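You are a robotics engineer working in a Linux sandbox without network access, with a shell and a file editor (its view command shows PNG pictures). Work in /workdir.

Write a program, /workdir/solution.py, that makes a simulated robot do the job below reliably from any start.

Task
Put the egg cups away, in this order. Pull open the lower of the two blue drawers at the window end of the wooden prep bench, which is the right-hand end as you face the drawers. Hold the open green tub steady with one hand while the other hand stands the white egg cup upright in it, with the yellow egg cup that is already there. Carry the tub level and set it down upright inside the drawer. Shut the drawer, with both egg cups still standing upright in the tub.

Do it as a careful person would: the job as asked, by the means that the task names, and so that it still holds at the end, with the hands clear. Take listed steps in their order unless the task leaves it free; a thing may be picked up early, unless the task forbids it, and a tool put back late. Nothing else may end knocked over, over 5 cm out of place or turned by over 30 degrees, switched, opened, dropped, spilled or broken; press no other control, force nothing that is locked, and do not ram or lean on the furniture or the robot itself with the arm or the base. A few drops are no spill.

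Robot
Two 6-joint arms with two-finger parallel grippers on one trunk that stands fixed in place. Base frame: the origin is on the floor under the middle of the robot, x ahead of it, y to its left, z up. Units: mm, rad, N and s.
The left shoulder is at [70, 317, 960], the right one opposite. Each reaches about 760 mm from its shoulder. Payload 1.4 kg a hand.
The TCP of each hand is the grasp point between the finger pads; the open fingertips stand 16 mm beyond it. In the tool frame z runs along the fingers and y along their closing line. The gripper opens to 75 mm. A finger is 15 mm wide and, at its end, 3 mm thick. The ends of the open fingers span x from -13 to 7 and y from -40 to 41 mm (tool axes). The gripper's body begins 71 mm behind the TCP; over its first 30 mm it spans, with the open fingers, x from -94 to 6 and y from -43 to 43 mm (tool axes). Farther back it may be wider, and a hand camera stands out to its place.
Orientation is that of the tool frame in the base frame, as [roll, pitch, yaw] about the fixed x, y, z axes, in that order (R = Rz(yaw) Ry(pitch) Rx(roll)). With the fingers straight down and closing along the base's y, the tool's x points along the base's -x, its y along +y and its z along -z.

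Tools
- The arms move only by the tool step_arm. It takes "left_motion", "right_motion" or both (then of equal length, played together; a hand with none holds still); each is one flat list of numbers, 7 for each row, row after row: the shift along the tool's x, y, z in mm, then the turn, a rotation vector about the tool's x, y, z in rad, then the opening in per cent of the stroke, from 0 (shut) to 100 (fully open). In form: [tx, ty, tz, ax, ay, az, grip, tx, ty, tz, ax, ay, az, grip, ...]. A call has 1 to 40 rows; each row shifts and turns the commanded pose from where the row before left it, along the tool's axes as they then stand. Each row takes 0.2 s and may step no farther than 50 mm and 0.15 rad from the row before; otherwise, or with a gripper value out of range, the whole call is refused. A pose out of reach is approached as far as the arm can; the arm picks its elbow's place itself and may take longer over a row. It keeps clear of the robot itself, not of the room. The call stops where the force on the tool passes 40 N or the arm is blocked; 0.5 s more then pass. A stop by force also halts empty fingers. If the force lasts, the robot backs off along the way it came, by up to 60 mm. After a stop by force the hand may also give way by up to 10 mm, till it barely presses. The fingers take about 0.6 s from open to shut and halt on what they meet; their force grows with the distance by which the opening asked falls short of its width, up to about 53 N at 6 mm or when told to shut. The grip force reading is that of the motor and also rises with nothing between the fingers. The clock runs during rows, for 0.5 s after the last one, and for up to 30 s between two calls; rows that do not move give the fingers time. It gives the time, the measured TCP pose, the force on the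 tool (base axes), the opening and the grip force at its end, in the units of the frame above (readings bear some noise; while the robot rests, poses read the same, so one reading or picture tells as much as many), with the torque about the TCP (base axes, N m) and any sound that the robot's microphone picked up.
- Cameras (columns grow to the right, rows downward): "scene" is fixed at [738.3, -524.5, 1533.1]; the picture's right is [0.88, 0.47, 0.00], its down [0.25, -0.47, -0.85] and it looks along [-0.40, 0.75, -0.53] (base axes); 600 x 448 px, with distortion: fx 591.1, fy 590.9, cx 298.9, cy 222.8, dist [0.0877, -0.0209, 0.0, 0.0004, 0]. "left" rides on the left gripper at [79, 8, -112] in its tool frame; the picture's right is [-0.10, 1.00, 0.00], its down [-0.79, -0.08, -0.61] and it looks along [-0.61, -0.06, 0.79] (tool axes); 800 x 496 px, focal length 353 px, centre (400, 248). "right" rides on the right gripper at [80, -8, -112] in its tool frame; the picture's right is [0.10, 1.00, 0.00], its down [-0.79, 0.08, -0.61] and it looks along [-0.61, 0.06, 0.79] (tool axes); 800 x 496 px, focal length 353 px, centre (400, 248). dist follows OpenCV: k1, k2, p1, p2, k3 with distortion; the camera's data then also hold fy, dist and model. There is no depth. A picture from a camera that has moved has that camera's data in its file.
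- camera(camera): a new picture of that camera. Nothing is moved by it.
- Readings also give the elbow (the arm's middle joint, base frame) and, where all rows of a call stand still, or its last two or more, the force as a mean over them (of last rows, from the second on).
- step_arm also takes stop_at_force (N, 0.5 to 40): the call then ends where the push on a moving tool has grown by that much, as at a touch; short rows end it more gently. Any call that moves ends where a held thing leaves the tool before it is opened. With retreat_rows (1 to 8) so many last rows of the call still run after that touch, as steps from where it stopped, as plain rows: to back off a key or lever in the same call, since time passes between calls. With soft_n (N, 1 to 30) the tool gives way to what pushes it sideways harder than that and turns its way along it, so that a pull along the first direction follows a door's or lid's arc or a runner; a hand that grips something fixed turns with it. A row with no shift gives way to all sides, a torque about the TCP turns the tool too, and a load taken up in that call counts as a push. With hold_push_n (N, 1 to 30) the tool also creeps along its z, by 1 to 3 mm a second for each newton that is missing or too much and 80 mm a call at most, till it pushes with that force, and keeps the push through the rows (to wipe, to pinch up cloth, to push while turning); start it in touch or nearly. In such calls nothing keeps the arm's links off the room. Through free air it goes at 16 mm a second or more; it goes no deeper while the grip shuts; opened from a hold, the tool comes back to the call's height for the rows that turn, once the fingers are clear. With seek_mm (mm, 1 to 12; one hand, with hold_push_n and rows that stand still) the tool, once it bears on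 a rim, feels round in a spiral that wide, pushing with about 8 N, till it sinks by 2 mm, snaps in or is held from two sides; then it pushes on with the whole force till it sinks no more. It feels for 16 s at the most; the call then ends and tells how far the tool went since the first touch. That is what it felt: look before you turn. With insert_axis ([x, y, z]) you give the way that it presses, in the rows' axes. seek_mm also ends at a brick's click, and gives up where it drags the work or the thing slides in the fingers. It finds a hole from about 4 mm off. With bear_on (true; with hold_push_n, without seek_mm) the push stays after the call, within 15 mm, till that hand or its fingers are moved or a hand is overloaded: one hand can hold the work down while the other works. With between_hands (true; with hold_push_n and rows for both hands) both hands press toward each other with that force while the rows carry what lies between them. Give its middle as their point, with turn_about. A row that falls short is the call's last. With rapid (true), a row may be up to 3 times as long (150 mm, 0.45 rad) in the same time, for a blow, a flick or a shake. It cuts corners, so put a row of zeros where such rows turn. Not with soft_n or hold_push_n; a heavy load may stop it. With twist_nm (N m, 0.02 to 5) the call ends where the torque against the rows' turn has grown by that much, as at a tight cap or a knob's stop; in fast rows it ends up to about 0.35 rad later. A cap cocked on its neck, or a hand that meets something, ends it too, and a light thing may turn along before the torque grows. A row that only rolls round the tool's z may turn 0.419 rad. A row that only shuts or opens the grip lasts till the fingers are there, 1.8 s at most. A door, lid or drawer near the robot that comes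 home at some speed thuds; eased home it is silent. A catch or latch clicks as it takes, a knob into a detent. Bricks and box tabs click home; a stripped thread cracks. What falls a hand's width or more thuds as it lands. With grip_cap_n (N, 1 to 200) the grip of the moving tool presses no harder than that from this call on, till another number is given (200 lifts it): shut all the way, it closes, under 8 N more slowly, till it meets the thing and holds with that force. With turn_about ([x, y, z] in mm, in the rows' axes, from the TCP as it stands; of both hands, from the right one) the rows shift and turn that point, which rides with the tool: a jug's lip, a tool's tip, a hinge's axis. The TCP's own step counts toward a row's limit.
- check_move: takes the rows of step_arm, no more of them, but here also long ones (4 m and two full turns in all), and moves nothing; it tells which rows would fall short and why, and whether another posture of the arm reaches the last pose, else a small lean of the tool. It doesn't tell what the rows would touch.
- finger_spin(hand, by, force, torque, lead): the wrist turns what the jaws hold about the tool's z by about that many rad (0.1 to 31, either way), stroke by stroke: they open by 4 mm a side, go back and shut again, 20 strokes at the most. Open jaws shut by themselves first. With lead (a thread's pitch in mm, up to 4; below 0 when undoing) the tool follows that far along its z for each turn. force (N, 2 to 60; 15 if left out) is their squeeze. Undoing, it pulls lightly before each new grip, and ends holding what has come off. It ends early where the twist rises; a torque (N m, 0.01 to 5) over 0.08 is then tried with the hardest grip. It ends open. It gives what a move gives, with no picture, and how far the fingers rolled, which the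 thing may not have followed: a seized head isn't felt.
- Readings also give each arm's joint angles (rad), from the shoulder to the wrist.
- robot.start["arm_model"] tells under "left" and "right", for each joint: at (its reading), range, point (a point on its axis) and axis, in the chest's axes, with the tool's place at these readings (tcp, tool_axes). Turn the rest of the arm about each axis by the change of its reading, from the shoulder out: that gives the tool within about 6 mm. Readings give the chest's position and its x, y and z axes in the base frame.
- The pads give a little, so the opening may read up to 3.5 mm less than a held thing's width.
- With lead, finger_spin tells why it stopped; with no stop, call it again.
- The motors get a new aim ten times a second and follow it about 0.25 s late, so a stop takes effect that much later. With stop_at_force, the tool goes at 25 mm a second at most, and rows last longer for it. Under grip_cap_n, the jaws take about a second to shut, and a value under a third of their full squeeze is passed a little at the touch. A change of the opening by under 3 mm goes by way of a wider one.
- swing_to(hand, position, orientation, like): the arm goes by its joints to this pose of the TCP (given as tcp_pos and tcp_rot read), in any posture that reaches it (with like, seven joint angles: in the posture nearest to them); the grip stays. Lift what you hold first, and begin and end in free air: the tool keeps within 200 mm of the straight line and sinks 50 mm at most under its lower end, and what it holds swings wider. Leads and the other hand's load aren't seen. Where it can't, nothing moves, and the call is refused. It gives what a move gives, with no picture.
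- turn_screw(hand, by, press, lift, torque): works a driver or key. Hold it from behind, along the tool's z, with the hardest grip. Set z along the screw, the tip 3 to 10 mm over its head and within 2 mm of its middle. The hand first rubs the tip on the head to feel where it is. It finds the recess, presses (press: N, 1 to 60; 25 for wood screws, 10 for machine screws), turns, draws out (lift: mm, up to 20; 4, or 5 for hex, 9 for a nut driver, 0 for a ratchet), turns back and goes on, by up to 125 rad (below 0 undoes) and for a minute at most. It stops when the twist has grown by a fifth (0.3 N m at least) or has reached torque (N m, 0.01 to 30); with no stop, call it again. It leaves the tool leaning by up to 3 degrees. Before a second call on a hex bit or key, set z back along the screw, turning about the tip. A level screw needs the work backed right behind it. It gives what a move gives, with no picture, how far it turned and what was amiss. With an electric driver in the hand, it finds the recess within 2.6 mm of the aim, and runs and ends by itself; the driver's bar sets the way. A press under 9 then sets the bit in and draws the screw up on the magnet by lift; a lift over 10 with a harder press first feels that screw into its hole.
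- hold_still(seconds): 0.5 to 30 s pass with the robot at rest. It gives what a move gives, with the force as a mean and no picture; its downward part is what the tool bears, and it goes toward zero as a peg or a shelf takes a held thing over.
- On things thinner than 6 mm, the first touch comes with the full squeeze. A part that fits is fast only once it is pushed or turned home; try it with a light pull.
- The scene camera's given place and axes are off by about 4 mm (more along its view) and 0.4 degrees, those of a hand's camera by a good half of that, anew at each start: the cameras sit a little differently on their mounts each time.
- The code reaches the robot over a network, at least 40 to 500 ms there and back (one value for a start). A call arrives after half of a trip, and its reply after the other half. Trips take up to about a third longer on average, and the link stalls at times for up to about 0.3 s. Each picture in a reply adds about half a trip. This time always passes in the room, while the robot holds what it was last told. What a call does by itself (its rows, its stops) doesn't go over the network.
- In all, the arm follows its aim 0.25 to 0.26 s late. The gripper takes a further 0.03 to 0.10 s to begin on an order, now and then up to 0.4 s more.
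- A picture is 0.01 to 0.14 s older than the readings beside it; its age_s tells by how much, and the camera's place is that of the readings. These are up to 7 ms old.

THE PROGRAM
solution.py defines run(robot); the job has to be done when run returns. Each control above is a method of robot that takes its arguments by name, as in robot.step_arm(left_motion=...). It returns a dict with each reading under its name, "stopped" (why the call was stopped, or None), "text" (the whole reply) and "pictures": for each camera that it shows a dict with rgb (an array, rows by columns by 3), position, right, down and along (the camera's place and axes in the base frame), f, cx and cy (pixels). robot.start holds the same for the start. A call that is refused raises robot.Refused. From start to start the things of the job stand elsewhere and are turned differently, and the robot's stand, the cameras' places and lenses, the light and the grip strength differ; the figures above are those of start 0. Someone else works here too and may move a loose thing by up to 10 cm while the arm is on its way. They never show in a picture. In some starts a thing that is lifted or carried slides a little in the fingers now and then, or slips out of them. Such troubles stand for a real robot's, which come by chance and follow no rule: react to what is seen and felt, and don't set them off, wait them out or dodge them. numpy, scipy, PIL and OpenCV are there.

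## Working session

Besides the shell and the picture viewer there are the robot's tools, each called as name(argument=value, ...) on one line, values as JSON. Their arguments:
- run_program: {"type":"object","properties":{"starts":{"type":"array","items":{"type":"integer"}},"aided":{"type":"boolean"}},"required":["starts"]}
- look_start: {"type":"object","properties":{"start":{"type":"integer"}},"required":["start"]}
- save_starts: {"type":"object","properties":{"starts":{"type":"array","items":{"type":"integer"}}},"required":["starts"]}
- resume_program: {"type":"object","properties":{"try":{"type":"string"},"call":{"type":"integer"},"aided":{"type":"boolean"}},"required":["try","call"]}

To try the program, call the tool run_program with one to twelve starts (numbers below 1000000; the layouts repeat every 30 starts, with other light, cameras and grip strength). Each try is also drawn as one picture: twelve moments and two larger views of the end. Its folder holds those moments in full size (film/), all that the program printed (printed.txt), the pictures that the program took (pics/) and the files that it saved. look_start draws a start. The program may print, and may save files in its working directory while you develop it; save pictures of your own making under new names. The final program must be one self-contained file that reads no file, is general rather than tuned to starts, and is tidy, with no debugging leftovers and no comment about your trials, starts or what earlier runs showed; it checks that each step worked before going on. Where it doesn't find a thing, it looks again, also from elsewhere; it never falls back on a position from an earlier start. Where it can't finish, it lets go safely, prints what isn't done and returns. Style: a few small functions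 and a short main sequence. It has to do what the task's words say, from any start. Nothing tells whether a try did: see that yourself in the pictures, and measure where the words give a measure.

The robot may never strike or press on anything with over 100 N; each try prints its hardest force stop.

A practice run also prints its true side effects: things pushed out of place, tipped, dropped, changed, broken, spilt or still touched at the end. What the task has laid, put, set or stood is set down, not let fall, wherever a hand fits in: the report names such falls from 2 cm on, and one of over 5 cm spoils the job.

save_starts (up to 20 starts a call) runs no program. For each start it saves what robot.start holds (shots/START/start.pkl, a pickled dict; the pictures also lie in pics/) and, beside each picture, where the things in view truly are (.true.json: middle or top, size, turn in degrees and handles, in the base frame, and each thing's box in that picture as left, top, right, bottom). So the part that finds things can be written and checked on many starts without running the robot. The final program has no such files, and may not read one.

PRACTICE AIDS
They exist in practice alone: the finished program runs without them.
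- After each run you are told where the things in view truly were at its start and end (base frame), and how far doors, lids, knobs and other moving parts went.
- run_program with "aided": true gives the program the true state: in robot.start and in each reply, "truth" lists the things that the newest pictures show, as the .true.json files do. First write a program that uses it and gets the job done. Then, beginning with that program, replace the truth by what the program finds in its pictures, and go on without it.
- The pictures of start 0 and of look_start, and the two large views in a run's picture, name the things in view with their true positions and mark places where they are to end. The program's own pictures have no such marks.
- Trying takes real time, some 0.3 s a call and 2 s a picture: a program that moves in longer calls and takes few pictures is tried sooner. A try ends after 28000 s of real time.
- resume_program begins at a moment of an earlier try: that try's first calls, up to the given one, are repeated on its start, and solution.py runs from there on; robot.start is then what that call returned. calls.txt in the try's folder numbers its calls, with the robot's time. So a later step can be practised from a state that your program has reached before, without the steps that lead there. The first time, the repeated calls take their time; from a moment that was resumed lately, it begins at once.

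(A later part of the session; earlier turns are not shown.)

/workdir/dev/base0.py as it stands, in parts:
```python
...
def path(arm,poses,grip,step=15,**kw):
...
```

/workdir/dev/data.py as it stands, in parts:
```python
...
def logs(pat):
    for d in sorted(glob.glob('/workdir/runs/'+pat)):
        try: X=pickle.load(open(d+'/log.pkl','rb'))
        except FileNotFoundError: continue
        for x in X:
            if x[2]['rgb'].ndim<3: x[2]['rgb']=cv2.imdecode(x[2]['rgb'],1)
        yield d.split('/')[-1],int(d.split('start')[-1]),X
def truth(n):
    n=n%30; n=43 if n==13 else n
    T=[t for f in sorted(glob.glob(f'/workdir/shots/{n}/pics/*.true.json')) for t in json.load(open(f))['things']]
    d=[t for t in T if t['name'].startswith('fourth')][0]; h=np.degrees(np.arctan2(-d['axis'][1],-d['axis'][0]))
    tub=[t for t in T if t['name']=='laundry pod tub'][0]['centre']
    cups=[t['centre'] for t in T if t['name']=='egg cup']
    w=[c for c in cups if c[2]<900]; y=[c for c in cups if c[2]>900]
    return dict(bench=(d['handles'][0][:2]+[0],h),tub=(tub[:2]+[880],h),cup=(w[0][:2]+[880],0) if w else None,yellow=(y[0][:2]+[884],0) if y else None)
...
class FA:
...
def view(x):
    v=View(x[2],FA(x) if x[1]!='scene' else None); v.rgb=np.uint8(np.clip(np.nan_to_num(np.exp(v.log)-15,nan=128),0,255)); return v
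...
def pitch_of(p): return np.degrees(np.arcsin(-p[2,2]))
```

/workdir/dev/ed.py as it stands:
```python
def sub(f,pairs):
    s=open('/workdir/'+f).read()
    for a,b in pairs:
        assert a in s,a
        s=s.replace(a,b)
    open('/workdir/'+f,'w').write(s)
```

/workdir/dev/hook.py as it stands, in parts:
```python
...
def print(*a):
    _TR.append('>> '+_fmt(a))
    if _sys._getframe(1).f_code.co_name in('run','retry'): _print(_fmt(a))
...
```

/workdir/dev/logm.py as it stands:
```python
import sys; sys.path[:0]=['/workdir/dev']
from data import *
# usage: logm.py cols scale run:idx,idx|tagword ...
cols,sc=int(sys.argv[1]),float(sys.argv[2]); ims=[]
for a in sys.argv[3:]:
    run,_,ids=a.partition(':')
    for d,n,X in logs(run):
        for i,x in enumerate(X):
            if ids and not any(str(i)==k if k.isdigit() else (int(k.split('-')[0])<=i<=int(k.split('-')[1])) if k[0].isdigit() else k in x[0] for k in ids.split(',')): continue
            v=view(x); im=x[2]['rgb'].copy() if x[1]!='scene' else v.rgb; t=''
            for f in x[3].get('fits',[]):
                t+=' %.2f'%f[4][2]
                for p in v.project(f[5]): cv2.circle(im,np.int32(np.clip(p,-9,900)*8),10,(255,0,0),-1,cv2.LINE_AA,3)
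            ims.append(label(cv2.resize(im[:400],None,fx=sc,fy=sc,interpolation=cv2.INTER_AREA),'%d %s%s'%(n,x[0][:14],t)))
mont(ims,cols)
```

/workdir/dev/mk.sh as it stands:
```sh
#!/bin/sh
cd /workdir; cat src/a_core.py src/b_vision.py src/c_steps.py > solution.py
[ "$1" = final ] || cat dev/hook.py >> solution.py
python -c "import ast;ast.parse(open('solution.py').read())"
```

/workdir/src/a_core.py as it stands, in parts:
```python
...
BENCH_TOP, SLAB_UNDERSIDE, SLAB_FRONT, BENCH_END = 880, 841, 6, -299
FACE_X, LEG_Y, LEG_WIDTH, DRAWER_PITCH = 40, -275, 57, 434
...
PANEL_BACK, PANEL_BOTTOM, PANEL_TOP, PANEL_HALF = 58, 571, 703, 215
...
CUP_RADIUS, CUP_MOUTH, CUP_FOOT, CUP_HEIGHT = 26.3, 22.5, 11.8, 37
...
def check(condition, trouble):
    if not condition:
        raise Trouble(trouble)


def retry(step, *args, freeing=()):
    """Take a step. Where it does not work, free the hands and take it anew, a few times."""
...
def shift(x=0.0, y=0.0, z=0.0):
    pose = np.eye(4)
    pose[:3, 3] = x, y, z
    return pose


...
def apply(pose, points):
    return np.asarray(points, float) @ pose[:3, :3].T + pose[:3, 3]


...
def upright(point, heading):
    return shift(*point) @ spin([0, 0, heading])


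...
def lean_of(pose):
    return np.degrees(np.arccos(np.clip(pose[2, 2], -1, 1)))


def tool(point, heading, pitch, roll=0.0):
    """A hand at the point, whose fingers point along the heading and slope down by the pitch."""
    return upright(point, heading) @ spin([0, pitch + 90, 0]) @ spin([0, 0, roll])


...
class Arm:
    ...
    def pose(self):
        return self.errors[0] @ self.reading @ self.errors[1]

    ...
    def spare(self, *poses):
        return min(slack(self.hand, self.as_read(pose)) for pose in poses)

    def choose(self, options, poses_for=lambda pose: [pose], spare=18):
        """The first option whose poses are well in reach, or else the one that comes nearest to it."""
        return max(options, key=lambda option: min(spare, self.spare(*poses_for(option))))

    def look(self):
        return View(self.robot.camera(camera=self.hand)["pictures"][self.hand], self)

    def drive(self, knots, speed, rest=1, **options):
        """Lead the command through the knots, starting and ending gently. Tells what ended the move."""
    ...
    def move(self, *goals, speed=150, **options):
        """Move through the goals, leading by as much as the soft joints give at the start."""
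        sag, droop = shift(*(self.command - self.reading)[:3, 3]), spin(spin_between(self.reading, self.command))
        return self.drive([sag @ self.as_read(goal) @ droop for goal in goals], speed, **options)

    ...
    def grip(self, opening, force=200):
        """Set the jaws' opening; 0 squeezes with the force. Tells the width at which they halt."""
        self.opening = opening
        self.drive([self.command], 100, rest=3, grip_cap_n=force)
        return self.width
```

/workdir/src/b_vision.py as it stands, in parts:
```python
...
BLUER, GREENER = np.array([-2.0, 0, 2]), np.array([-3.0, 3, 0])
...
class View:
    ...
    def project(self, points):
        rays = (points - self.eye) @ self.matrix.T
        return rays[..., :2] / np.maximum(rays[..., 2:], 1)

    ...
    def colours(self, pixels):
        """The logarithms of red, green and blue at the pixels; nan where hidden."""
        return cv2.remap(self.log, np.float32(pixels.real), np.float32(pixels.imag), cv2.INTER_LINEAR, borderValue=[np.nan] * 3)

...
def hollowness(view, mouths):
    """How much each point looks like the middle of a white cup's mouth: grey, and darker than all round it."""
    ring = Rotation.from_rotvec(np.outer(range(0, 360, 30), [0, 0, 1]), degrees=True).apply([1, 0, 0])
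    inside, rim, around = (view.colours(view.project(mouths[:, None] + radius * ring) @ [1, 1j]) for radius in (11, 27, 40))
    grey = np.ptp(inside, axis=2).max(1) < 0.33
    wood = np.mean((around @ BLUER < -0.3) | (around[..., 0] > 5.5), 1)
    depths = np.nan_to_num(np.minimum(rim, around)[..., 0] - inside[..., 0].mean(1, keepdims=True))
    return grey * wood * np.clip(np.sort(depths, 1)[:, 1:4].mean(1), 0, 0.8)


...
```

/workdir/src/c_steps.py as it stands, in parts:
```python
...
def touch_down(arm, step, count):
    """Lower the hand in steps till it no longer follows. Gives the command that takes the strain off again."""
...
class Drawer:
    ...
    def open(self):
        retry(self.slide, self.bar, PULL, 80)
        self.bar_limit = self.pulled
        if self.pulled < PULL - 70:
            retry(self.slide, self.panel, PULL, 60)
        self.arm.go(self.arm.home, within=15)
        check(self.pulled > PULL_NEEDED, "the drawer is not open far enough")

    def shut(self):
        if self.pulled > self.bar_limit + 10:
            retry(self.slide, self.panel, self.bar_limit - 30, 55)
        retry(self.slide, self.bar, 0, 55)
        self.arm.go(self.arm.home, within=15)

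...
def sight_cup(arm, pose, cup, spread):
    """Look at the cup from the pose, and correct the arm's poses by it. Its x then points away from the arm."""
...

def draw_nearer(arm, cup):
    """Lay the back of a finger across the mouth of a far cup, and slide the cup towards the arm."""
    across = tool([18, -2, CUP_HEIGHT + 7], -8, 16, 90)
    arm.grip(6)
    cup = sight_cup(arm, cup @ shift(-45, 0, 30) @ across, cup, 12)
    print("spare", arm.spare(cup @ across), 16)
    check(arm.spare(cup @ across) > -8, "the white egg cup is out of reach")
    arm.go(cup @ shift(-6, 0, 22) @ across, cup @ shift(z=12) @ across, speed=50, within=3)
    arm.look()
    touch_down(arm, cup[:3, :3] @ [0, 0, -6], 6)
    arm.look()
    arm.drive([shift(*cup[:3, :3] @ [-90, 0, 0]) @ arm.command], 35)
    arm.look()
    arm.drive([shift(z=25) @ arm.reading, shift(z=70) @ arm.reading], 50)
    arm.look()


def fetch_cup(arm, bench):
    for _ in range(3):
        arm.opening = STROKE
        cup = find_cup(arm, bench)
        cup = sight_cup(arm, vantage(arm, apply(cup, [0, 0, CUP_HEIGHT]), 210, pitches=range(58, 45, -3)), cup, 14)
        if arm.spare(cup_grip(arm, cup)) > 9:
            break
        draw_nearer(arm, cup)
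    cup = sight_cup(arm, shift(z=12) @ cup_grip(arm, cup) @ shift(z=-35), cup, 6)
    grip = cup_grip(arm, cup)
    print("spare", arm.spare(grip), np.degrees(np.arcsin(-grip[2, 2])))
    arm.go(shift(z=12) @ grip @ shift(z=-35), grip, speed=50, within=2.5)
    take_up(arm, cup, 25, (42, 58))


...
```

View /workdir/dev/m.png

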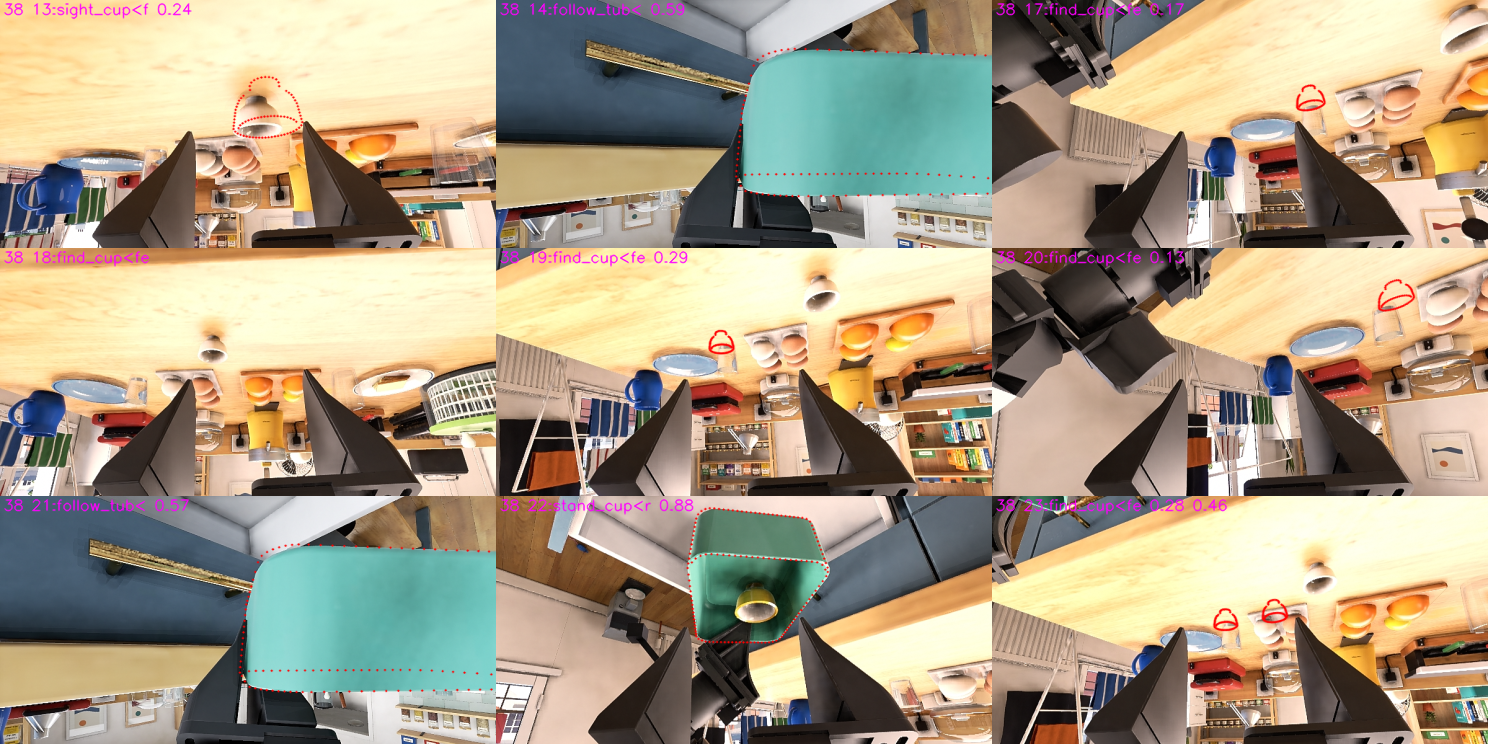

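```bash
cd /workdir && cat > dev/z37.py <<'E'
import sys; sys.path[:0]=['/workdir/dev']
from data import *
np.set_printoptions(precision=2)
ring = Rotation.from_rotvec(np.outer(range(0, 360, 30), [0, 0, 1]), degrees=True).apply([1, 0, 0])
for d,n,X in logs('017_start38'):
    for i in (11,12,16,18,19,23):
        x=X[i]; v=view(x); w=[t for t in x[3]['truth'] if t['name']=='egg cup' and 890<t['centre'][2]<900][0]['centre']
        mouths=np.mgrid[-45:46:3,-45:46:3,:1].reshape(3,-1).T+[w[0],w[1],917]
        inside, rim, around = (v.colours(v.project(mouths[:, None] + radius * ring) @ [1, 1j]) for radius in (11, 27, 40))
        grey = np.ptp(inside, axis=2).max(1)
        wood = np.mean((around @ BLUER < -0.3) | (around[..., 0] > 5.5), 1)
        depths = np.nan_to_num(np.minimum(rim, around)[..., 0] - inside[..., 0].mean(1, keepdims=True))
        dp=np.sort(depths, 1)[:, 1:4].mean(1); k=dp.argmax()
        print(i,mouths[k],'depth %.2f wood %.2f grey %.2f'%(dp[k],wood[k],grey[k]),np.ptp(inside[k],axis=1),inside[k].mean(0),around[k].mean(0))
E
python dev/z37.py;  n=$(grep -n "missed the drawer" runs/017_start49/trace.txt | head -1| cut -d: -f1); sed -n "$((n-20)),$((n+16))p" runs/017_start49/trace.txt | sed -e 's/egg\[.*//' -e 's/  */ /g' | cut -c1-250
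```

```text
11 [669. 283. 917.] depth 0.69 wood 1.00 grey 0.26 [0.21 0.21 0.24 0.2  0.25 0.24 0.23 0.26 0.22 0.24 0.23 0.23] [4.81 4.69 4.58] [5.56 5.54 5.39]
12 [669. 286. 917.] depth 0.64 wood 1.00 grey 0.25 [0.2  0.18 0.19 0.19 0.22 0.25 0.22 0.21 0.2  0.22 0.23 0.2 ] [4.93 4.82 4.73] [5.57 5.54 5.37]
16 [746. 287. 917.] depth 0.71 wood 1.00 grey 0.52 [0.44 0.45 0.5  0.49 0.52 0.52 0.39 0.3  0.35 0.37 0.35 0.42] [4.81 4.6  4.39] [5.59 5.56 5.39]
18 [746. 299. 917.] depth 0.69 wood 1.00 grey 0.50 [0.37 0.38 0.37 0.41 0.47 0.42 0.42 0.35 0.4  0.5  0.45 0.43] [4.84 4.63 4.43] [5.58 5.52 5.32]
19 [746. 281. 917.] depth 0.72 wood 1.00 grey 0.51 [0.42 0.45 0.5  0.51 0.48 0.5  0.42 0.32 0.37 0.35 0.34 0.39] [4.85 4.64 4.43] [5.59 5.58 5.42]
23 [749. 287. 917.] depth 0.73 wood 1.00 grey 0.50 [0.44 0.42 0.49 0.49 0.5  0.45 0.35 0.27 0.36 0.39 0.38 0.44] [4.84 4.63 4.43] [5.59 5.58 5.43]
>> front 359.07 361.08
 #101 244.3 r go<take_hold<slide [244 -85 722] lag [6.6 0.9 2.6] w 61.9 
 #102 246.8 r go<take_hold<slide [239 -88 678] lag [ 4.6 -0.8 2.4] w 61.9 
 #103 248.9 r grip<take_hold<slide [242 -87 677] lag [ 8. -0.1 0.9] w 30.6 
 #104 253.1 r press<slide<retry [309 -89 676] lag [-16.4 -3.5 -1.6] w 29.9 
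 #105 255.3 r press<slide<retry [307 -88 676] lag [6. 1.2 0.8] w 29.9 
>> pulled 296.08 29.90
 #106 257.7 r grip<slide<retry [307 -88 676] lag [6.1 0.8 0.9] w 55.5 
 #107 260.1 r slide<retry<shut [316 -92 769] lag [-0.7 -3.2 -6.1] w 55.5 
 #108 263.3 r slide<retry<shut [359 -85 948] lag [ 1.1 -0.6 -4.1] w 55.5 
 #109 266.8 r take_hold<slide<retry [270 -40 743] lag [5.4 0.6 4.2] w 37.9 
 #110 [pic 26 right] 
 fit panel_model q 0.61 seen [247.2 -65.2 -9. ] head 0.7 lean 1.1 d [ -4.6 -12.7 -9. ]
>> front 296.08 291.85
 #111 271.1 r go<take_hold<slide [254 -40 679] lag [6.3 2. 3.9] w 37.9 
 #112 273.5 r go<take_hold<slide [253 -45 653] lag [ 5. -2. 22.4] w 37.5 
 #113 275.1 r go<take_hold<slide [252 -48 647] lag [ 2. -9.1 35.1] w 38.0 stopped in row 3 (right hand): the force on the tool passed its limit at 40 N (the readings are from after the stop); the commanded pose is now the measured one stops so far: 1
 #114 276.8 r grip<slide<retry [253 -46 647] lag [1.3 2.6 0.1] w 36.6 stops so far: 1, the hardest at 40 N
 #115 279.3 r slide<retry<shut [265 -48 745] lag [-2. -0.1 -2.3] w 36.6 stops so far: 1, the hardest at 40 N
 #116 282.3 r slide<retry<shut [303 -46 918] lag [-2. 0.1 -1.9] w 36.6 stops so far: 1, the hardest at 40 N
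>> Trying again: the hand missed the drawer
 #117 285.4 r take_hold<slide<retry [278 -36 744] lag [6. 4.9 8. ] w 37.6 stops so far: 1, the hardest at 40 N
 #118 [pic 27 right] 
 fit panel_model q 0.86 seen [250.3 -65. -10. ] head 0.3 lean 1.2 d [ -5.7 -12.5 -10. ]
>> front 291.85 286.50
 #119 289.4 r go<take_hold<slide [256 -40 678] lag [5.3 6.7 6.7] w 37.6 stops so far: 1, the hardest at 40 N
 #120 291.9 r go<take_hold<slide [256 -42 634] lag [1.2 5.3 6.5] w 37.6 stops so far: 1, the hardest at 40 N
 #121 293.2 r go<take_hold<slide [258 -42 634] lag [-1.4 4.1 6.4] w 37.6 stops so far: 1, the hardest at 40 N
 #122 295.1 r grip<take_hold<slide [259 -41 634] lag [0.4 5.5 6.1] w 11.1 stops so far: 1, the hardest at 40 N
 #123 304.5 r press<slide<retry [541 -43 630] lag [-5.1 1.4 1.9] w 10.6 stops so far: 1, the hardest at 40 N
 #124 306.6 r press<slide<retry [549 -42 630] lag [-37.9 -2.7 -2.2] w 10.6 stopped in row 6 (right hand): the force on the tool changed by as much as was asked; the commanded pose now lies on the row's line, as far along as the tool got heard: click 
 #125 308.0 r press<slide<retry [549 -43 630] lag [0.8 4.9 5.6] w 10.5 stops so far: 1, the hardest at 40 N
>> pulled -3.37 10.50
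 #126 309.9 r grip<slide<retry [549 -45 629] lag [0.7 2.8 4.6] w 36.8 stops so far: 1, the hardest at 40 N
 #127 312.4 r slide<retry<shut [461 -50 700] lag [ 0.2 -2.7 -6.4] w 36.8 stops so far: 1, the hardest at 40 N
 #128 [pic 28 right] 
 fit bench_model q 0.90 seen [543.8 -41.7 -0.1] head 1.5 lean 0.7 d [-4. 8. -0.1]
```

```bash
cd /workdir && cat > dev/z38.py <<'E'
import sys; sys.path[:0]=['/workdir/dev']
from data import *
for d,n,X in logs(sys.argv[1]):
    for i,x in enumerate(X):
        for f in x[3].get('fits',[]):
            if f[0]=='panel_model':
                t=[t for t in x[3]['truth'] if t['name'].startswith('fourth lower')][0]
                b=upright(*truth(n)['bench']); a=FA(x); top=apply(f[4][0],[FACE_X,0,PANEL_TOP])
                true=-apply(inv(b),t['handles'][0])[0]
                print(d,i,'q %.2f'%f[4][2],'true %.1f'%true,'seen top',apply(inv(b),top)-[FACE_X-true,0,PANEL_TOP],'tcp-top',b[:3,:3].T@(a.pose[:3,3]-top),'pitch %.0f'%pitch_of(a.pose),'lean %.1f'%lean_of(f[4][0]))
E
python dev/z38.py '01[67]*'; python dev/logm.py 2 0.9 '017_start49:26,27'
```

```text
016_start36 4 q 0.99 true 284.0 seen top [ -3.3  -7.  -15.6] tcp-top [ 35.8 -36.9 105.2] pitch 85 lean 2.2
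016_start36 18 q 1.00 true 342.0 seen top [ -5.9  -4.3 -16.4] tcp-top [ 32.9 -38.6 102.4] pitch 84 lean 2.3
016_start36 19 q 0.68 true 283.0 seen top [-2.6 -2.2 -6.6] tcp-top [-21.4   6.1  50.7] pitch 89 lean 0.9
016_start47 4 q 0.97 true 235.0 seen top [-16.4  -5.   -7.6] tcp-top [ 34.4 -42.6  98.5] pitch 85 lean 1.0
016_start47 18 q 0.98 true 308.0 seen top [-18.6  -3.3  -9.7] tcp-top [ 36.2 -39.5  97.9] pitch 85 lean 1.6
016_start47 19 q 0.62 true 235.0 seen top [-12.4  -4.3  -8.3] tcp-top [-24.5   6.7  46.2] pitch 88 lean 1.1
016_start49 4 q 0.99 true 291.0 seen top [ -3.8  -8.2 -15. ] tcp-top [ 39.5 -35.3 105.1] pitch 85 lean 2.2
016_start52 4 q 0.99 true 241.0 seen top [-11.2  -8.1 -14.6] tcp-top [ 32.8 -37.9 105. ] pitch 85 lean 2.0
016_start53 4 q 0.88 true 261.0 seen top [-12.1  -2.  -10.3] tcp-top [ 36.1 -39.9  98.8] pitch 85 lean 1.2
016_start53 18 q 0.89 true 335.0 seen top [-16.5  -2.9  -7.8] tcp-top [ 33.1 -44.6  93.7] pitch 86 lean 0.9
016_start53 19 q 0.96 true 248.0 seen top [-13.2  -1.5 -10.8] tcp-top [-22.3   2.7  49.8] pitch 82 lean 1.5
016_start57 4 q 1.00 true 238.0 seen top [ -3.   -6.8 -12.2] tcp-top [ 36.2 -38.5 100.1] pitch 85 lean 1.7
016_start57 18 q 1.00 true 301.0 seen top [ -4.7  -6.9 -14.2] tcp-top [ 34.7 -36.8 102.5] pitch 84 lean 2.3
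016_start57 19 q 0.59 true 237.0 seen top [  2.7  -4.2 -10.7] tcp-top [-28.9   5.7  52.3] pitch 89 lean 1.3
016_start65 4 q 0.89 true 301.9 seen top [-19.1  -4.2   4.3] tcp-top [ 29.7 -59.5  85.1] pitch 85 lean 0.4
016_start65 21 q 0.91 true 367.0 seen top [-17.6  -2.8   1.7] tcp-top [ 30.5 -59.   86.1] pitch 86 lean 0.2
016_start65 22 q 0.55 true 293.4 seen top [-18.9  -4.3  -2.6] tcp-top [-20.8 -13.1  45.7] pitch 89 lean 0.3
017_start38 4 q 0.99 true 321.0 seen top [-12.5  -6.7  -5.3] tcp-top [ 36.  -39.7  94.6] pitch 85 lean 0.6
017_start49 4 q 1.00 true 291.0 seen top [ -4.6  -7.7 -14.4] tcp-top [ 39.  -36.  104.7] pitch 85 lean 2.1
017_start49 25 q 1.00 true 348.0 seen top [ -7.2  -7.4 -14.1] tcp-top [ 35.8 -39.3 101.3] pitch 86 lean 2.1
017_start49 26 q 0.61 true 285.0 seen top [-1.  -3.3 -9.6] tcp-top [-24.9   3.   52.9] pitch 89 lean 1.1
017_start49 27 q 0.86 true 281.0 seen top [  0.4  -3.5 -10.8] tcp-top [-22.4   6.9  55.8] pitch 87 lean 1.2
017_start51 4 q 1.00 true 280.0 seen top [ -7.3  -3.2 -13.7] tcp-top [ 39.4 -38.2 102.3] pitch 85 lean 1.9
017_start51 25 q 0.99 true 357.0 seen top [-10.2  -2.6 -11.6] tcp-top [ 35.2 -39.   98.1] pitch 84 lean 1.8
017_start51 26 q 0.59 true 281.0 seen top [-2.3  0.9 -9.8] tcp-top [-27.8   3.8  52.6] pitch 89 lean 1.1
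017_start52 4 q 1.00 true 240.0 seen top [-10.2  -7.2 -13.4] tcp-top [ 34.1 -39.9 104.2] pitch 85 lean 1.8
017_start52 18 q 0.99 true 296.0 seen top [-13.8  -4.9 -15.7] tcp-top [ 32.1 -41.3 102.5] pitch 84 lean 2.1
017_start52 19 q 0.46 true 239.0 seen top [-10.9  -3.8  -7.2] tcp-top [-23.9   4.2  44.4] pitch 86 lean 1.0
```

View /workdir/dev/m.png

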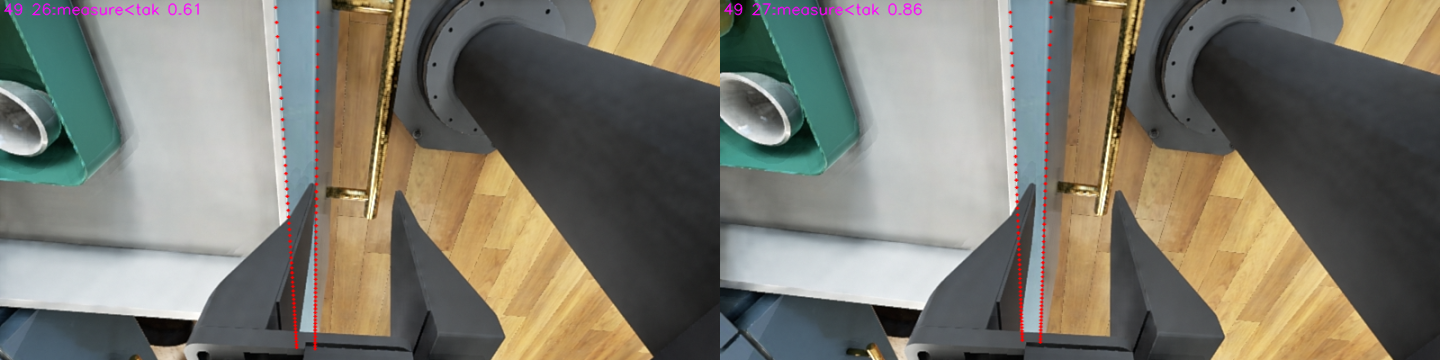

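```bash
cd /workdir && cat > dev/z39.py <<'E'
import sys; sys.path[:0]=['/workdir/dev']
from data import *
np.set_printoptions(precision=2)
ring = Rotation.from_rotvec(np.outer(range(0, 360, 30), [0, 0, 1]), degrees=True).apply([1, 0, 0])
R=[]
for pat in ('010*','011*','012*','013*','014*','015*','016*','017*'):
  for d,n,X in logs(pat):
    k=0
    for i,x in enumerate(X):
        if 'find_cup' not in x[0] or not x[3]['truth']: continue
        w=[t for t in x[3]['truth'] if t['name']=='egg cup' and 890<t['centre'][2]<900]
        k+=1
        if not w or k>10: continue
        w=w[0]['centre']; v=view(x); b=upright(*truth(n)['bench'])
        mouths = apply(b, np.mgrid[15:330:3, BENCH_END:600:3, :1].reshape(3, -1).T + [0, 0, BENCH_TOP + CUP_HEIGHT])
        inside, rim, around = (v.colours(v.project(mouths[:, None] + radius * ring) @ [1, 1j]) for radius in (11, 27, 40))
        grey = np.ptp(inside, axis=2).max(1)
        wood = np.mean((around @ BLUER < -0.3) | (around[..., 0] > 5.5), 1)
        depths = np.nan_to_num(np.minimum(rim, around)[..., 0] - inside[..., 0].mean(1, keepdims=True))
        dp=np.clip(np.sort(depths, 1)[:, 1:4].mean(1),0,.8); near=norm(mouths[:,:2]-w[:2],axis=1)<50
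        o=[]
        for g in (grey<.33,np.nan_to_num(np.clip((0.9-grey)/0.6,0,1)),grey<.65,grey<9):
            s=g*wood*dp; o+=[s[near].max(),s[~near].max()]
        R.append(o)
        if k==1 and (o[2]<0.33 or o[3]>.25): print(d,i,np.array(o))
R=np.array(R); print(len(R))
for k in range(4): print(k,'true>0.3',(R[:,2*k]>.3).sum(),'true>.13',(R[:,2*k]>.13).sum(),'false',np.sort(R[:,2*k+1])[-8:])
E
python dev/z39.py
```

```text
010_start10 12 [0.66 0.27 0.66 0.27 0.66 0.27 0.66 0.27]
011_start0 14 [0.27 0.11 0.27 0.17 0.27 0.29 0.27 0.29]
013_start4 10 [0.   0.15 0.   0.15 0.   0.15 0.   0.23]
014_start4 8 [0.27 0.16 0.27 0.16 0.27 0.16 0.27 0.18]
93
0 true>0.3 53 true>.13 67 false [0.23 0.23 0.24 0.24 0.24 0.26 0.27 0.29]
1 true>0.3 59 true>.13 74 false [0.26 0.26 0.27 0.27 0.27 0.27 0.28 0.29]
2 true>0.3 61 true>.13 74 false [0.34 0.34 0.34 0.34 0.35 0.37 0.44 0.45]
3 true>0.3 61 true>.13 74 false [0.35 0.37 0.38 0.39 0.39 0.41 0.45 0.45]
```

```bash
cd /workdir && python - <<'E'
import sys; sys.path.insert(0,'dev')
from ed import sub
sub('src/b_vision.py',[("    grey = np.ptp(inside, axis=2).max(1) < 0.33\n","    grey = np.nan_to_num(np.interp(np.ptp(inside, axis=2).max(1), (0.3, 0.9), (1, 0)))\n")])
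s=open('src/c_steps.py').read()
a=s.index('def draw_nearer'); b=s.index('def fetch_cup')
s=s[:a]+'''def draw_nearer(arm, cup, by):
    """Lay the back of a finger across the mouth of a far cup, and slide the cup towards the arm."""
    rests = [tool([ahead, -2, CUP_HEIGHT + 7], -10, pitch, 90) for ahead, pitch in ((18, 16), (14, 15), (10, 14))]
    arm.grip(6)
    cup = sight_cup(arm, cup @ shift(-45, 0, 30) @ rests[0], cup, 12)
    rest = arm.choose(rests, lambda rest: [cup @ rest])
    print("spare", arm.spare(cup @ rest), 16)
    check(arm.spare(cup @ rest) > 2, "the white egg cup is out of reach")
    arm.move(cup @ shift(-6, 0, 22) @ rest, cup @ shift(z=14) @ rest, speed=50)
    arm.look()
    touch_down(arm, [0, 0, -6], 8)
    arm.look()
    arm.drive([shift(*-by * cup[:3, 0]) @ arm.command], 35)
    arm.look()
    arm.move(shift(z=70) @ arm.pose, speed=50)


'''+s[b:]
open('src/c_steps.py','w').write(s)
sub('src/c_steps.py',[("        draw_nearer(arm, cup)\n","        draw_nearer(arm, cup, min(95, (inv(bench) @ cup)[0, 3] - 45))\n"),
('''        if self.pulled > self.bar_limit + 10:
            retry(self.slide, self.panel, self.bar_limit - 30, 55)
''','''        retry(self.slide, self.panel, max(self.bar_limit - 75, 175), 55)
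''')])
E
sh dev/mk.sh
```

```text
(no output)
```

run_program(starts=[81,79,68,60,61,67,71,73,78,80], aided=true)

```text
start 81: the program ran to its end; ended at 259 s after 122 calls; force stops 0; side effects: none; picture: runs/018_start81/film.png
truly, at the start (base frame, mm): fourth lower bench drawer from the left middle [762.0, -101.0, 619.0], slid to 0.0 (shut 0.0, open 405.0); egg cup middle [764.0, 63.0, 898.0], turned 165.0 degrees; laundry pod tub middle [620.0, -80.0, 907.0], turned 90.0 degrees; pod tub top [620.0, -80.0, 884.0], turned 90.0 degrees; egg cup middle [635.0, -105.0, 902.0], turned 90.0 degrees; third upper bench drawer from the left middle [763.0, 333.0, 754.0], slid to 0.0 (shut 0.0, open 405.0); fourth upper bench drawer from the left middle [763.0, -101.0, 754.0], slid to 0.0 (shut 0.0, open 405.0)
truly, at the end (base frame, mm): fourth lower bench drawer from the left middle [762.0, -101.0, 619.0], slid to -0.0 (shut 0.0, open 405.0); egg cup middle [806.0, -80.0, 620.0], turned 103.0 degrees; laundry pod tub middle [813.0, -121.0, 625.0], turned 91.0 degrees
truly, parts that move: fourth lower bench drawer from the left slides from 0 (shut) to 405 (open) mm: 0 at the start, 0 to 347.1 on the way, -0 at the end; third upper bench drawer from the left slides from 0 (shut) to 405 (open) mm: 0 at the start, 0 to 0 on the way, 0 at the end; fourth upper bench drawer from the left slides from 0 (shut) to 405 (open) mm: 0 at the start, 0 to 0 on the way, 0 at the end

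start 79: the program ran to its end; ended at 269 s after 125 calls; force stops 0; side effects: none; picture: runs/018_start79/film.png
truly, at the start (base frame, mm): fourth lower bench drawer from the left middle [762.0, -51.0, 619.0], slid to 0.0 (shut 0.0, open 405.0); egg cup middle [742.0, 108.0, 898.0], turned 15.0 degrees; laundry pod tub middle [620.0, -30.0, 907.0], turned 90.0 degrees; pod tub top [620.0, -30.0, 884.0], turned 90.0 degrees; egg cup middle [635.0, -55.0, 902.0], turned 90.0 degrees; third upper bench drawer from the left middle [763.0, 383.0, 754.0], slid to 0.0 (shut 0.0, open 405.0)
truly, at the end (base frame, mm): fourth lower bench drawer from the left middle [762.0, -51.0, 619.0], slid to 0.1 (shut 0.0, open 405.0); egg cup middle [824.0, -25.0, 620.0], turned -49.0 degrees; laundry pod tub middle [824.0, -70.0, 625.0], turned 90.0 degrees
truly, parts that move: fourth lower bench drawer from the left slides from 0 (shut) to 405 (open) mm: 0 at the start, 0 to 346.6 on the way, 0.1 at the end; third upper bench drawer from the left slides from 0 (shut) to 405 (open) mm: 0 at the start, 0 to 0 on the way, 0 at the end; fourth upper bench drawer from the left slides from 0 (shut) to 405 (open) mm: 0 at the start, 0 to 0 on the way, 0 at the end

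start 68: the program ran to its end; ended at 214 s after 95 calls; force stops 0; side effects: none; picture: runs/018_start68/film.png
truly, at the start (base frame, mm): fourth lower bench drawer from the left middle [812.0, -51.0, 619.0], slid to 0.0 (shut 0.0, open 405.0); egg cup middle [687.0, 271.0, 898.0], turned -125.0 degrees; laundry pod tub middle [670.0, -30.0, 907.0], turned 90.0 degrees; pod tub top [670.0, -30.0, 884.0], turned 90.0 degrees; egg cup middle [685.0, -55.0, 902.0], turned 90.0 degrees; third upper bench drawer from the left middle [813.0, 383.0, 754.0], slid to 0.0 (shut 0.0, open 405.0)
truly, at the end (base frame, mm): fourth lower bench drawer from the left middle [812.0, -51.0, 619.0], slid to 0.1 (shut 0.0, open 405.0); egg cup middle [861.0, -29.0, 620.0], turned 163.0 degrees; laundry pod tub middle [862.0, -70.0, 625.0], turned 88.0 degrees
truly, parts that move: fourth lower bench drawer from the left slides from 0 (shut) to 405 (open) mm: 0 at the start, 0 to 322.2 on the way, 0.1 at the end; third upper bench drawer from the left slides from 0 (shut) to 405 (open) mm: 0 at the start, 0 to 0 on the way, 0 at the end; fourth upper bench drawer from the left slides from 0 (shut) to 405 (open) mm: 0 at the start, 0 to 0 on the way, 0 at the end

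start 60: the program ran to its end; ended at 259 s after 118 calls; force stops 0; side effects: none; picture: runs/018_start60/film.png
truly, at the start (base frame, mm): fourth lower bench drawer from the left middle [646.0, 503.0, 619.0], slid to 0.0 (shut 0.0, open 405.0); egg cup middle [516.0, 639.0, 898.0], turned 95.0 degrees; laundry pod tub middle [532.0, 427.0, 907.0], turned 129.0 degrees; pod tub top [532.0, 427.0, 884.0], turned 129.0 degrees; third upper bench drawer from the left middle [339.0, 810.0, 754.0], slid to 0.0 (shut 0.0, open 405.0); egg cup middle [560.0, 416.0, 902.0], turned 131.0 degrees; third lower bench drawer from the left middle [339.0, 810.0, 619.0], slid to -0.0 (shut 0.0, open 405.0); egg middle [522.0, 758.0, 913.0], turned -39.0 degrees; egg middle [571.0, 708.0, 913.0], turned -37.0 degrees
truly, at the end (base frame, mm): fourth lower bench drawer from the left middle [646.0, 503.0, 619.0], slid to -0.0 (shut 0.0, open 405.0)
truly, parts that move: fourth lower bench drawer from the left slides from 0 (shut) to 405 (open) mm: 0 at the start, 0 to 326.9 on the way, -0 at the end; third upper bench drawer from the left slides from 0 (shut) to 405 (open) mm: 0 at the start, 0 to 0 on the way, 0 at the end; third lower bench drawer from the left slides from 0 (shut) to 405 (open) mm: -0 at the start, -0 to -0 on the way, -0 at the end; fourth upper bench drawer from the left slides from 0 (shut) to 405 (open) mm: 0 at the start, 0 to 0 on the way, 0 at the end
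Trying again: the white egg cup is not where it was

start 61: the program ran to its end; ended at 247 s after 114 calls; force stops 1, the hardest at 42 N; side effects: none; picture: runs/018_start61/film.png
truly, at the start (base frame, mm): fourth lower bench drawer from the left middle [712.0, -151.0, 619.0], slid to 0.0 (shut 0.0, open 405.0); egg cup middle [534.0, 141.0, 898.0], turned -120.0 degrees; laundry pod tub middle [570.0, -130.0, 907.0], turned 90.0 degrees; egg cup middle [585.0, -155.0, 902.0], turned 90.0 degrees; third upper bench drawer from the left middle [713.0, 283.0, 754.0], slid to 0.0 (shut 0.0, open 405.0); fourth upper bench drawer from the left middle [713.0, -151.0, 754.0], slid to 0.0 (shut 0.0, open 405.0); third lower bench drawer from the left middle [712.0, 283.0, 619.0], slid to -0.0 (shut 0.0, open 405.0); orange half middle [842.0, 258.0, 911.0], turned 90.0 degrees; orange half middle [842.0, 355.0, 911.0], turned 90.0 degrees; egg middle [805.0, 117.0, 913.0], turned -84.0 degrees
truly, at the end (base frame, mm): fourth lower bench drawer from the left middle [712.0, -151.0, 619.0], slid to 0.0 (shut 0.0, open 405.0); egg cup middle [737.0, -132.0, 620.0], turned 169.0 degrees; laundry pod tub middle [740.0, -174.0, 625.0], turned 89.0 degrees
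truly, parts that move: fourth lower bench drawer from the left slides from 0 (shut) to 405 (open) mm: 0 at the start, 0 to 295.5 on the way, 0 at the end; third upper bench drawer from the left slides from 0 (shut) to 405 (open) mm: 0 at the start, 0 to 0 on the way, 0 at the end; fourth upper bench drawer from the left slides from 0 (shut) to 405 (open) mm: 0 at the start, 0 to 0 on the way, 0 at the end; third lower bench drawer from the left slides from 0 (shut) to 405 (open) mm: -0 at the start, -0 to -0 on the way, -0 at the end
Trying again: the hand missed the drawer

start 67: the program ran to its end; ended at 283 s after 122 calls; force stops 0; side effects: none; picture: runs/018_start67/film.png
truly, at the start (base frame, mm): fourth lower bench drawer from the left middle [812.0, -101.0, 619.0], slid to 0.0 (shut 0.0, open 405.0); egg cup middle [635.0, 224.0, 898.0], turned 126.0 degrees; laundry pod tub middle [670.0, -80.0, 907.0], turned 90.0 degrees; pod tub top [670.0, -80.0, 884.0], turned 90.0 degrees; egg cup middle [685.0, -105.0, 902.0], turned 90.0 degrees; third upper bench drawer from the left middle [813.0, 333.0, 754.0], slid to 0.0 (shut 0.0, open 405.0)
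truly, at the end (base frame, mm): fourth lower bench drawer from the left middle [580.0, -101.0, 619.0], slid to 231.7 (shut 0.0, open 405.0); egg cup middle [625.0, -77.0, 620.0], turned 56.0 degrees; laundry pod tub middle [627.0, -118.0, 625.0], turned 89.0 degrees; pod tub top [627.0, -118.0, 602.0], turned 89.0 degrees; fourth lower bench drawer from the left top [636.0, -101.0, 598.0], turned -90.0 degrees
truly, parts that move: fourth lower bench drawer from the left slides from 0 (shut) to 405 (open) mm: 0 at the start, 0 to 328.3 on the way, 231.7 at the end; third upper bench drawer from the left slides from 0 (shut) to 405 (open) mm: 0 at the start, 0 to 0 on the way, 0 at the end; fourth upper bench drawer from the left slides from 0 (shut) to 405 (open) mm: 0 at the start, 0 to 0 on the way, 0 at the end
Trying again: the hand missed the drawer
Trying again: the drawer's front was not found
Trying again: the hand missed the drawer
Trying again: the drawer's front was not found
Stopped: the drawer's front was not found. Not done: shutting the drawer.

start 71: the program ran to its end; ended at 242 s after 111 calls; force stops 0; side effects: none; picture: runs/018_start71/film.png
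truly, at the start (base frame, mm): fourth lower bench drawer from the left middle [681.0, 467.0, 619.0], slid to 0.0 (shut 0.0, open 405.0); egg cup middle [458.0, 583.0, 898.0], turned 92.0 degrees; laundry pod tub middle [566.0, 382.0, 907.0], turned 135.0 degrees; pod tub top [566.0, 382.0, 884.0], turned 135.0 degrees; third upper bench drawer from the left middle [374.0, 775.0, 754.0], slid to 0.0 (shut 0.0, open 405.0); third lower bench drawer from the left middle [374.0, 774.0, 619.0], slid to -0.0 (shut 0.0, open 405.0); egg middle [557.0, 723.0, 913.0], turned -39.0 degrees; orange half middle [484.0, 849.0, 911.0], turned 135.0 degrees
truly, at the end (base frame, mm): fourth lower bench drawer from the left middle [681.0, 467.0, 619.0], slid to 0.0 (shut 0.0, open 405.0)
truly, parts that move: fourth lower bench drawer from the left slides from 0 (shut) to 405 (open) mm: 0 at the start, 0 to 367.6 on the way, 0 at the end; third upper bench drawer from the left slides from 0 (shut) to 405 (open) mm: 0 at the start, 0 to 0 on the way, 0 at the end; third lower bench drawer from the left slides from 0 (shut) to 405 (open) mm: -0 at the start, -0 to -0 on the way, -0 at the end; fourth upper bench drawer from the left slides from 0 (shut) to 405 (open) mm: 0 at the start, 0 to 0 on the way, 0 at the end

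start 73: the program ran to its end; ended at 303 s after 122 calls; force stops 0; side effects: none; picture: runs/018_start73/film.png
truly, at the start (base frame, mm): fourth lower bench drawer from the left middle [610.0, 538.0, 619.0], slid to 0.0 (shut 0.0, open 405.0); egg cup middle [486.0, 626.0, 898.0], turned 172.0 degrees; laundry pod tub middle [495.0, 453.0, 907.0], turned 135.0 degrees; pod tub top [495.0, 453.0, 884.0], turned 135.0 degrees; egg cup middle [523.0, 445.0, 902.0], turned 135.0 degrees; third upper bench drawer from the left middle [304.0, 845.0, 754.0], slid to 0.0 (shut 0.0, open 405.0); egg middle [486.0, 793.0, 913.0], turned -39.0 degrees; egg middle [536.0, 744.0, 913.0], turned -37.0 degrees; third lower bench drawer from the left middle [303.0, 845.0, 619.0], slid to -0.0 (shut 0.0, open 405.0)
truly, at the end (base frame, mm): fourth lower bench drawer from the left middle [610.0, 538.0, 619.0], slid to -0.0 (shut 0.0, open 405.0)
truly, parts that move: fourth lower bench drawer from the left slides from 0 (shut) to 405 (open) mm: 0 at the start, 0 to 353.7 on the way, -0 at the end; third upper bench drawer from the left slides from 0 (shut) to 405 (open) mm: 0 at the start, 0 to 0 on the way, 0 at the end; third lower bench drawer from the left slides from 0 (shut) to 405 (open) mm: -0 at the start, -0 to -0 on the way, -0 at the end; fourth upper bench drawer from the left slides from 0 (shut) to 405 (open) mm: 0 at the start, 0 to 0 on the way, 0 at the end

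start 78: the program ran to its end; ended at 239 s after 102 calls; force stops 0; side effects: none; picture: runs/018_start78/film.png
truly, at the start (base frame, mm): fourth lower bench drawer from the left middle [812.0, -101.0, 619.0], slid to 0.0 (shut 0.0, open 405.0); egg cup middle [710.0, 184.0, 898.0], turned -4.0 degrees; laundry pod tub middle [670.0, -80.0, 907.0], turned 90.0 degrees; pod tub top [670.0, -80.0, 884.0], turned 90.0 degrees; egg cup middle [685.0, -105.0, 902.0], turned 90.0 degrees; third upper bench drawer from the left middle [813.0, 333.0, 754.0], slid to 0.0 (shut 0.0, open 405.0)
truly, at the end (base frame, mm): fourth lower bench drawer from the left middle [812.0, -101.0, 619.0], slid to 0.2 (shut 0.0, open 405.0); egg cup middle [865.0, -80.0, 620.0], turned -75.0 degrees; laundry pod tub middle [861.0, -115.0, 625.0], turned 87.0 degrees
truly, parts that move: fourth lower bench drawer from the left slides from 0 (shut) to 405 (open) mm: 0 at the start, 0 to 333.4 on the way, 0.2 at the end; third upper bench drawer from the left slides from 0 (shut) to 405 (open) mm: 0 at the start, 0 to 0 on the way, 0 at the end; fourth upper bench drawer from the left slides from 0 (shut) to 405 (open) mm: 0 at the start, 0 to 0 on the way, 0 at the end
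Trying again: the hand missed the drawer

start 80: the program ran to its end; ended at 247 s after 105 calls; force stops 0; side effects: none; picture: runs/018_start80/film.png
truly, at the start (base frame, mm): fourth lower bench drawer from the left middle [762.0, -151.0, 619.0], slid to 0.0 (shut 0.0, open 405.0); egg cup middle [690.0, 78.0, 898.0], turned -122.0 degrees; laundry pod tub middle [620.0, -130.0, 907.0], turned 90.0 degrees; pod tub top [620.0, -130.0, 884.0], turned 90.0 degrees; egg cup middle [635.0, -155.0, 902.0], turned 90.0 degrees; third upper bench drawer from the left middle [763.0, 283.0, 754.0], slid to 0.0 (shut 0.0, open 405.0); fourth upper bench drawer from the left middle [763.0, -151.0, 754.0], slid to 0.0 (shut 0.0, open 405.0)
truly, at the end (base frame, mm): fourth lower bench drawer from the left middle [762.0, -151.0, 619.0], slid to 0.6 (shut 0.0, open 405.0); egg cup middle [820.0, -129.0, 620.0], turned 179.0 degrees; laundry pod tub middle [822.0, -168.0, 625.0], turned 91.0 degrees
truly, parts that move: fourth lower bench drawer from the left slides from 0 (shut) to 405 (open) mm: 0 at the start, 0 to 347.6 on the way, 0.6 at the end; third upper bench drawer from the left slides from 0 (shut) to 405 (open) mm: 0 at the start, 0 to 0 on the way, 0 at the end; fourth upper bench drawer from the left slides from 0 (shut) to 405 (open) mm: 0 at the start, 0 to 0 on the way, 0 at the end
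```

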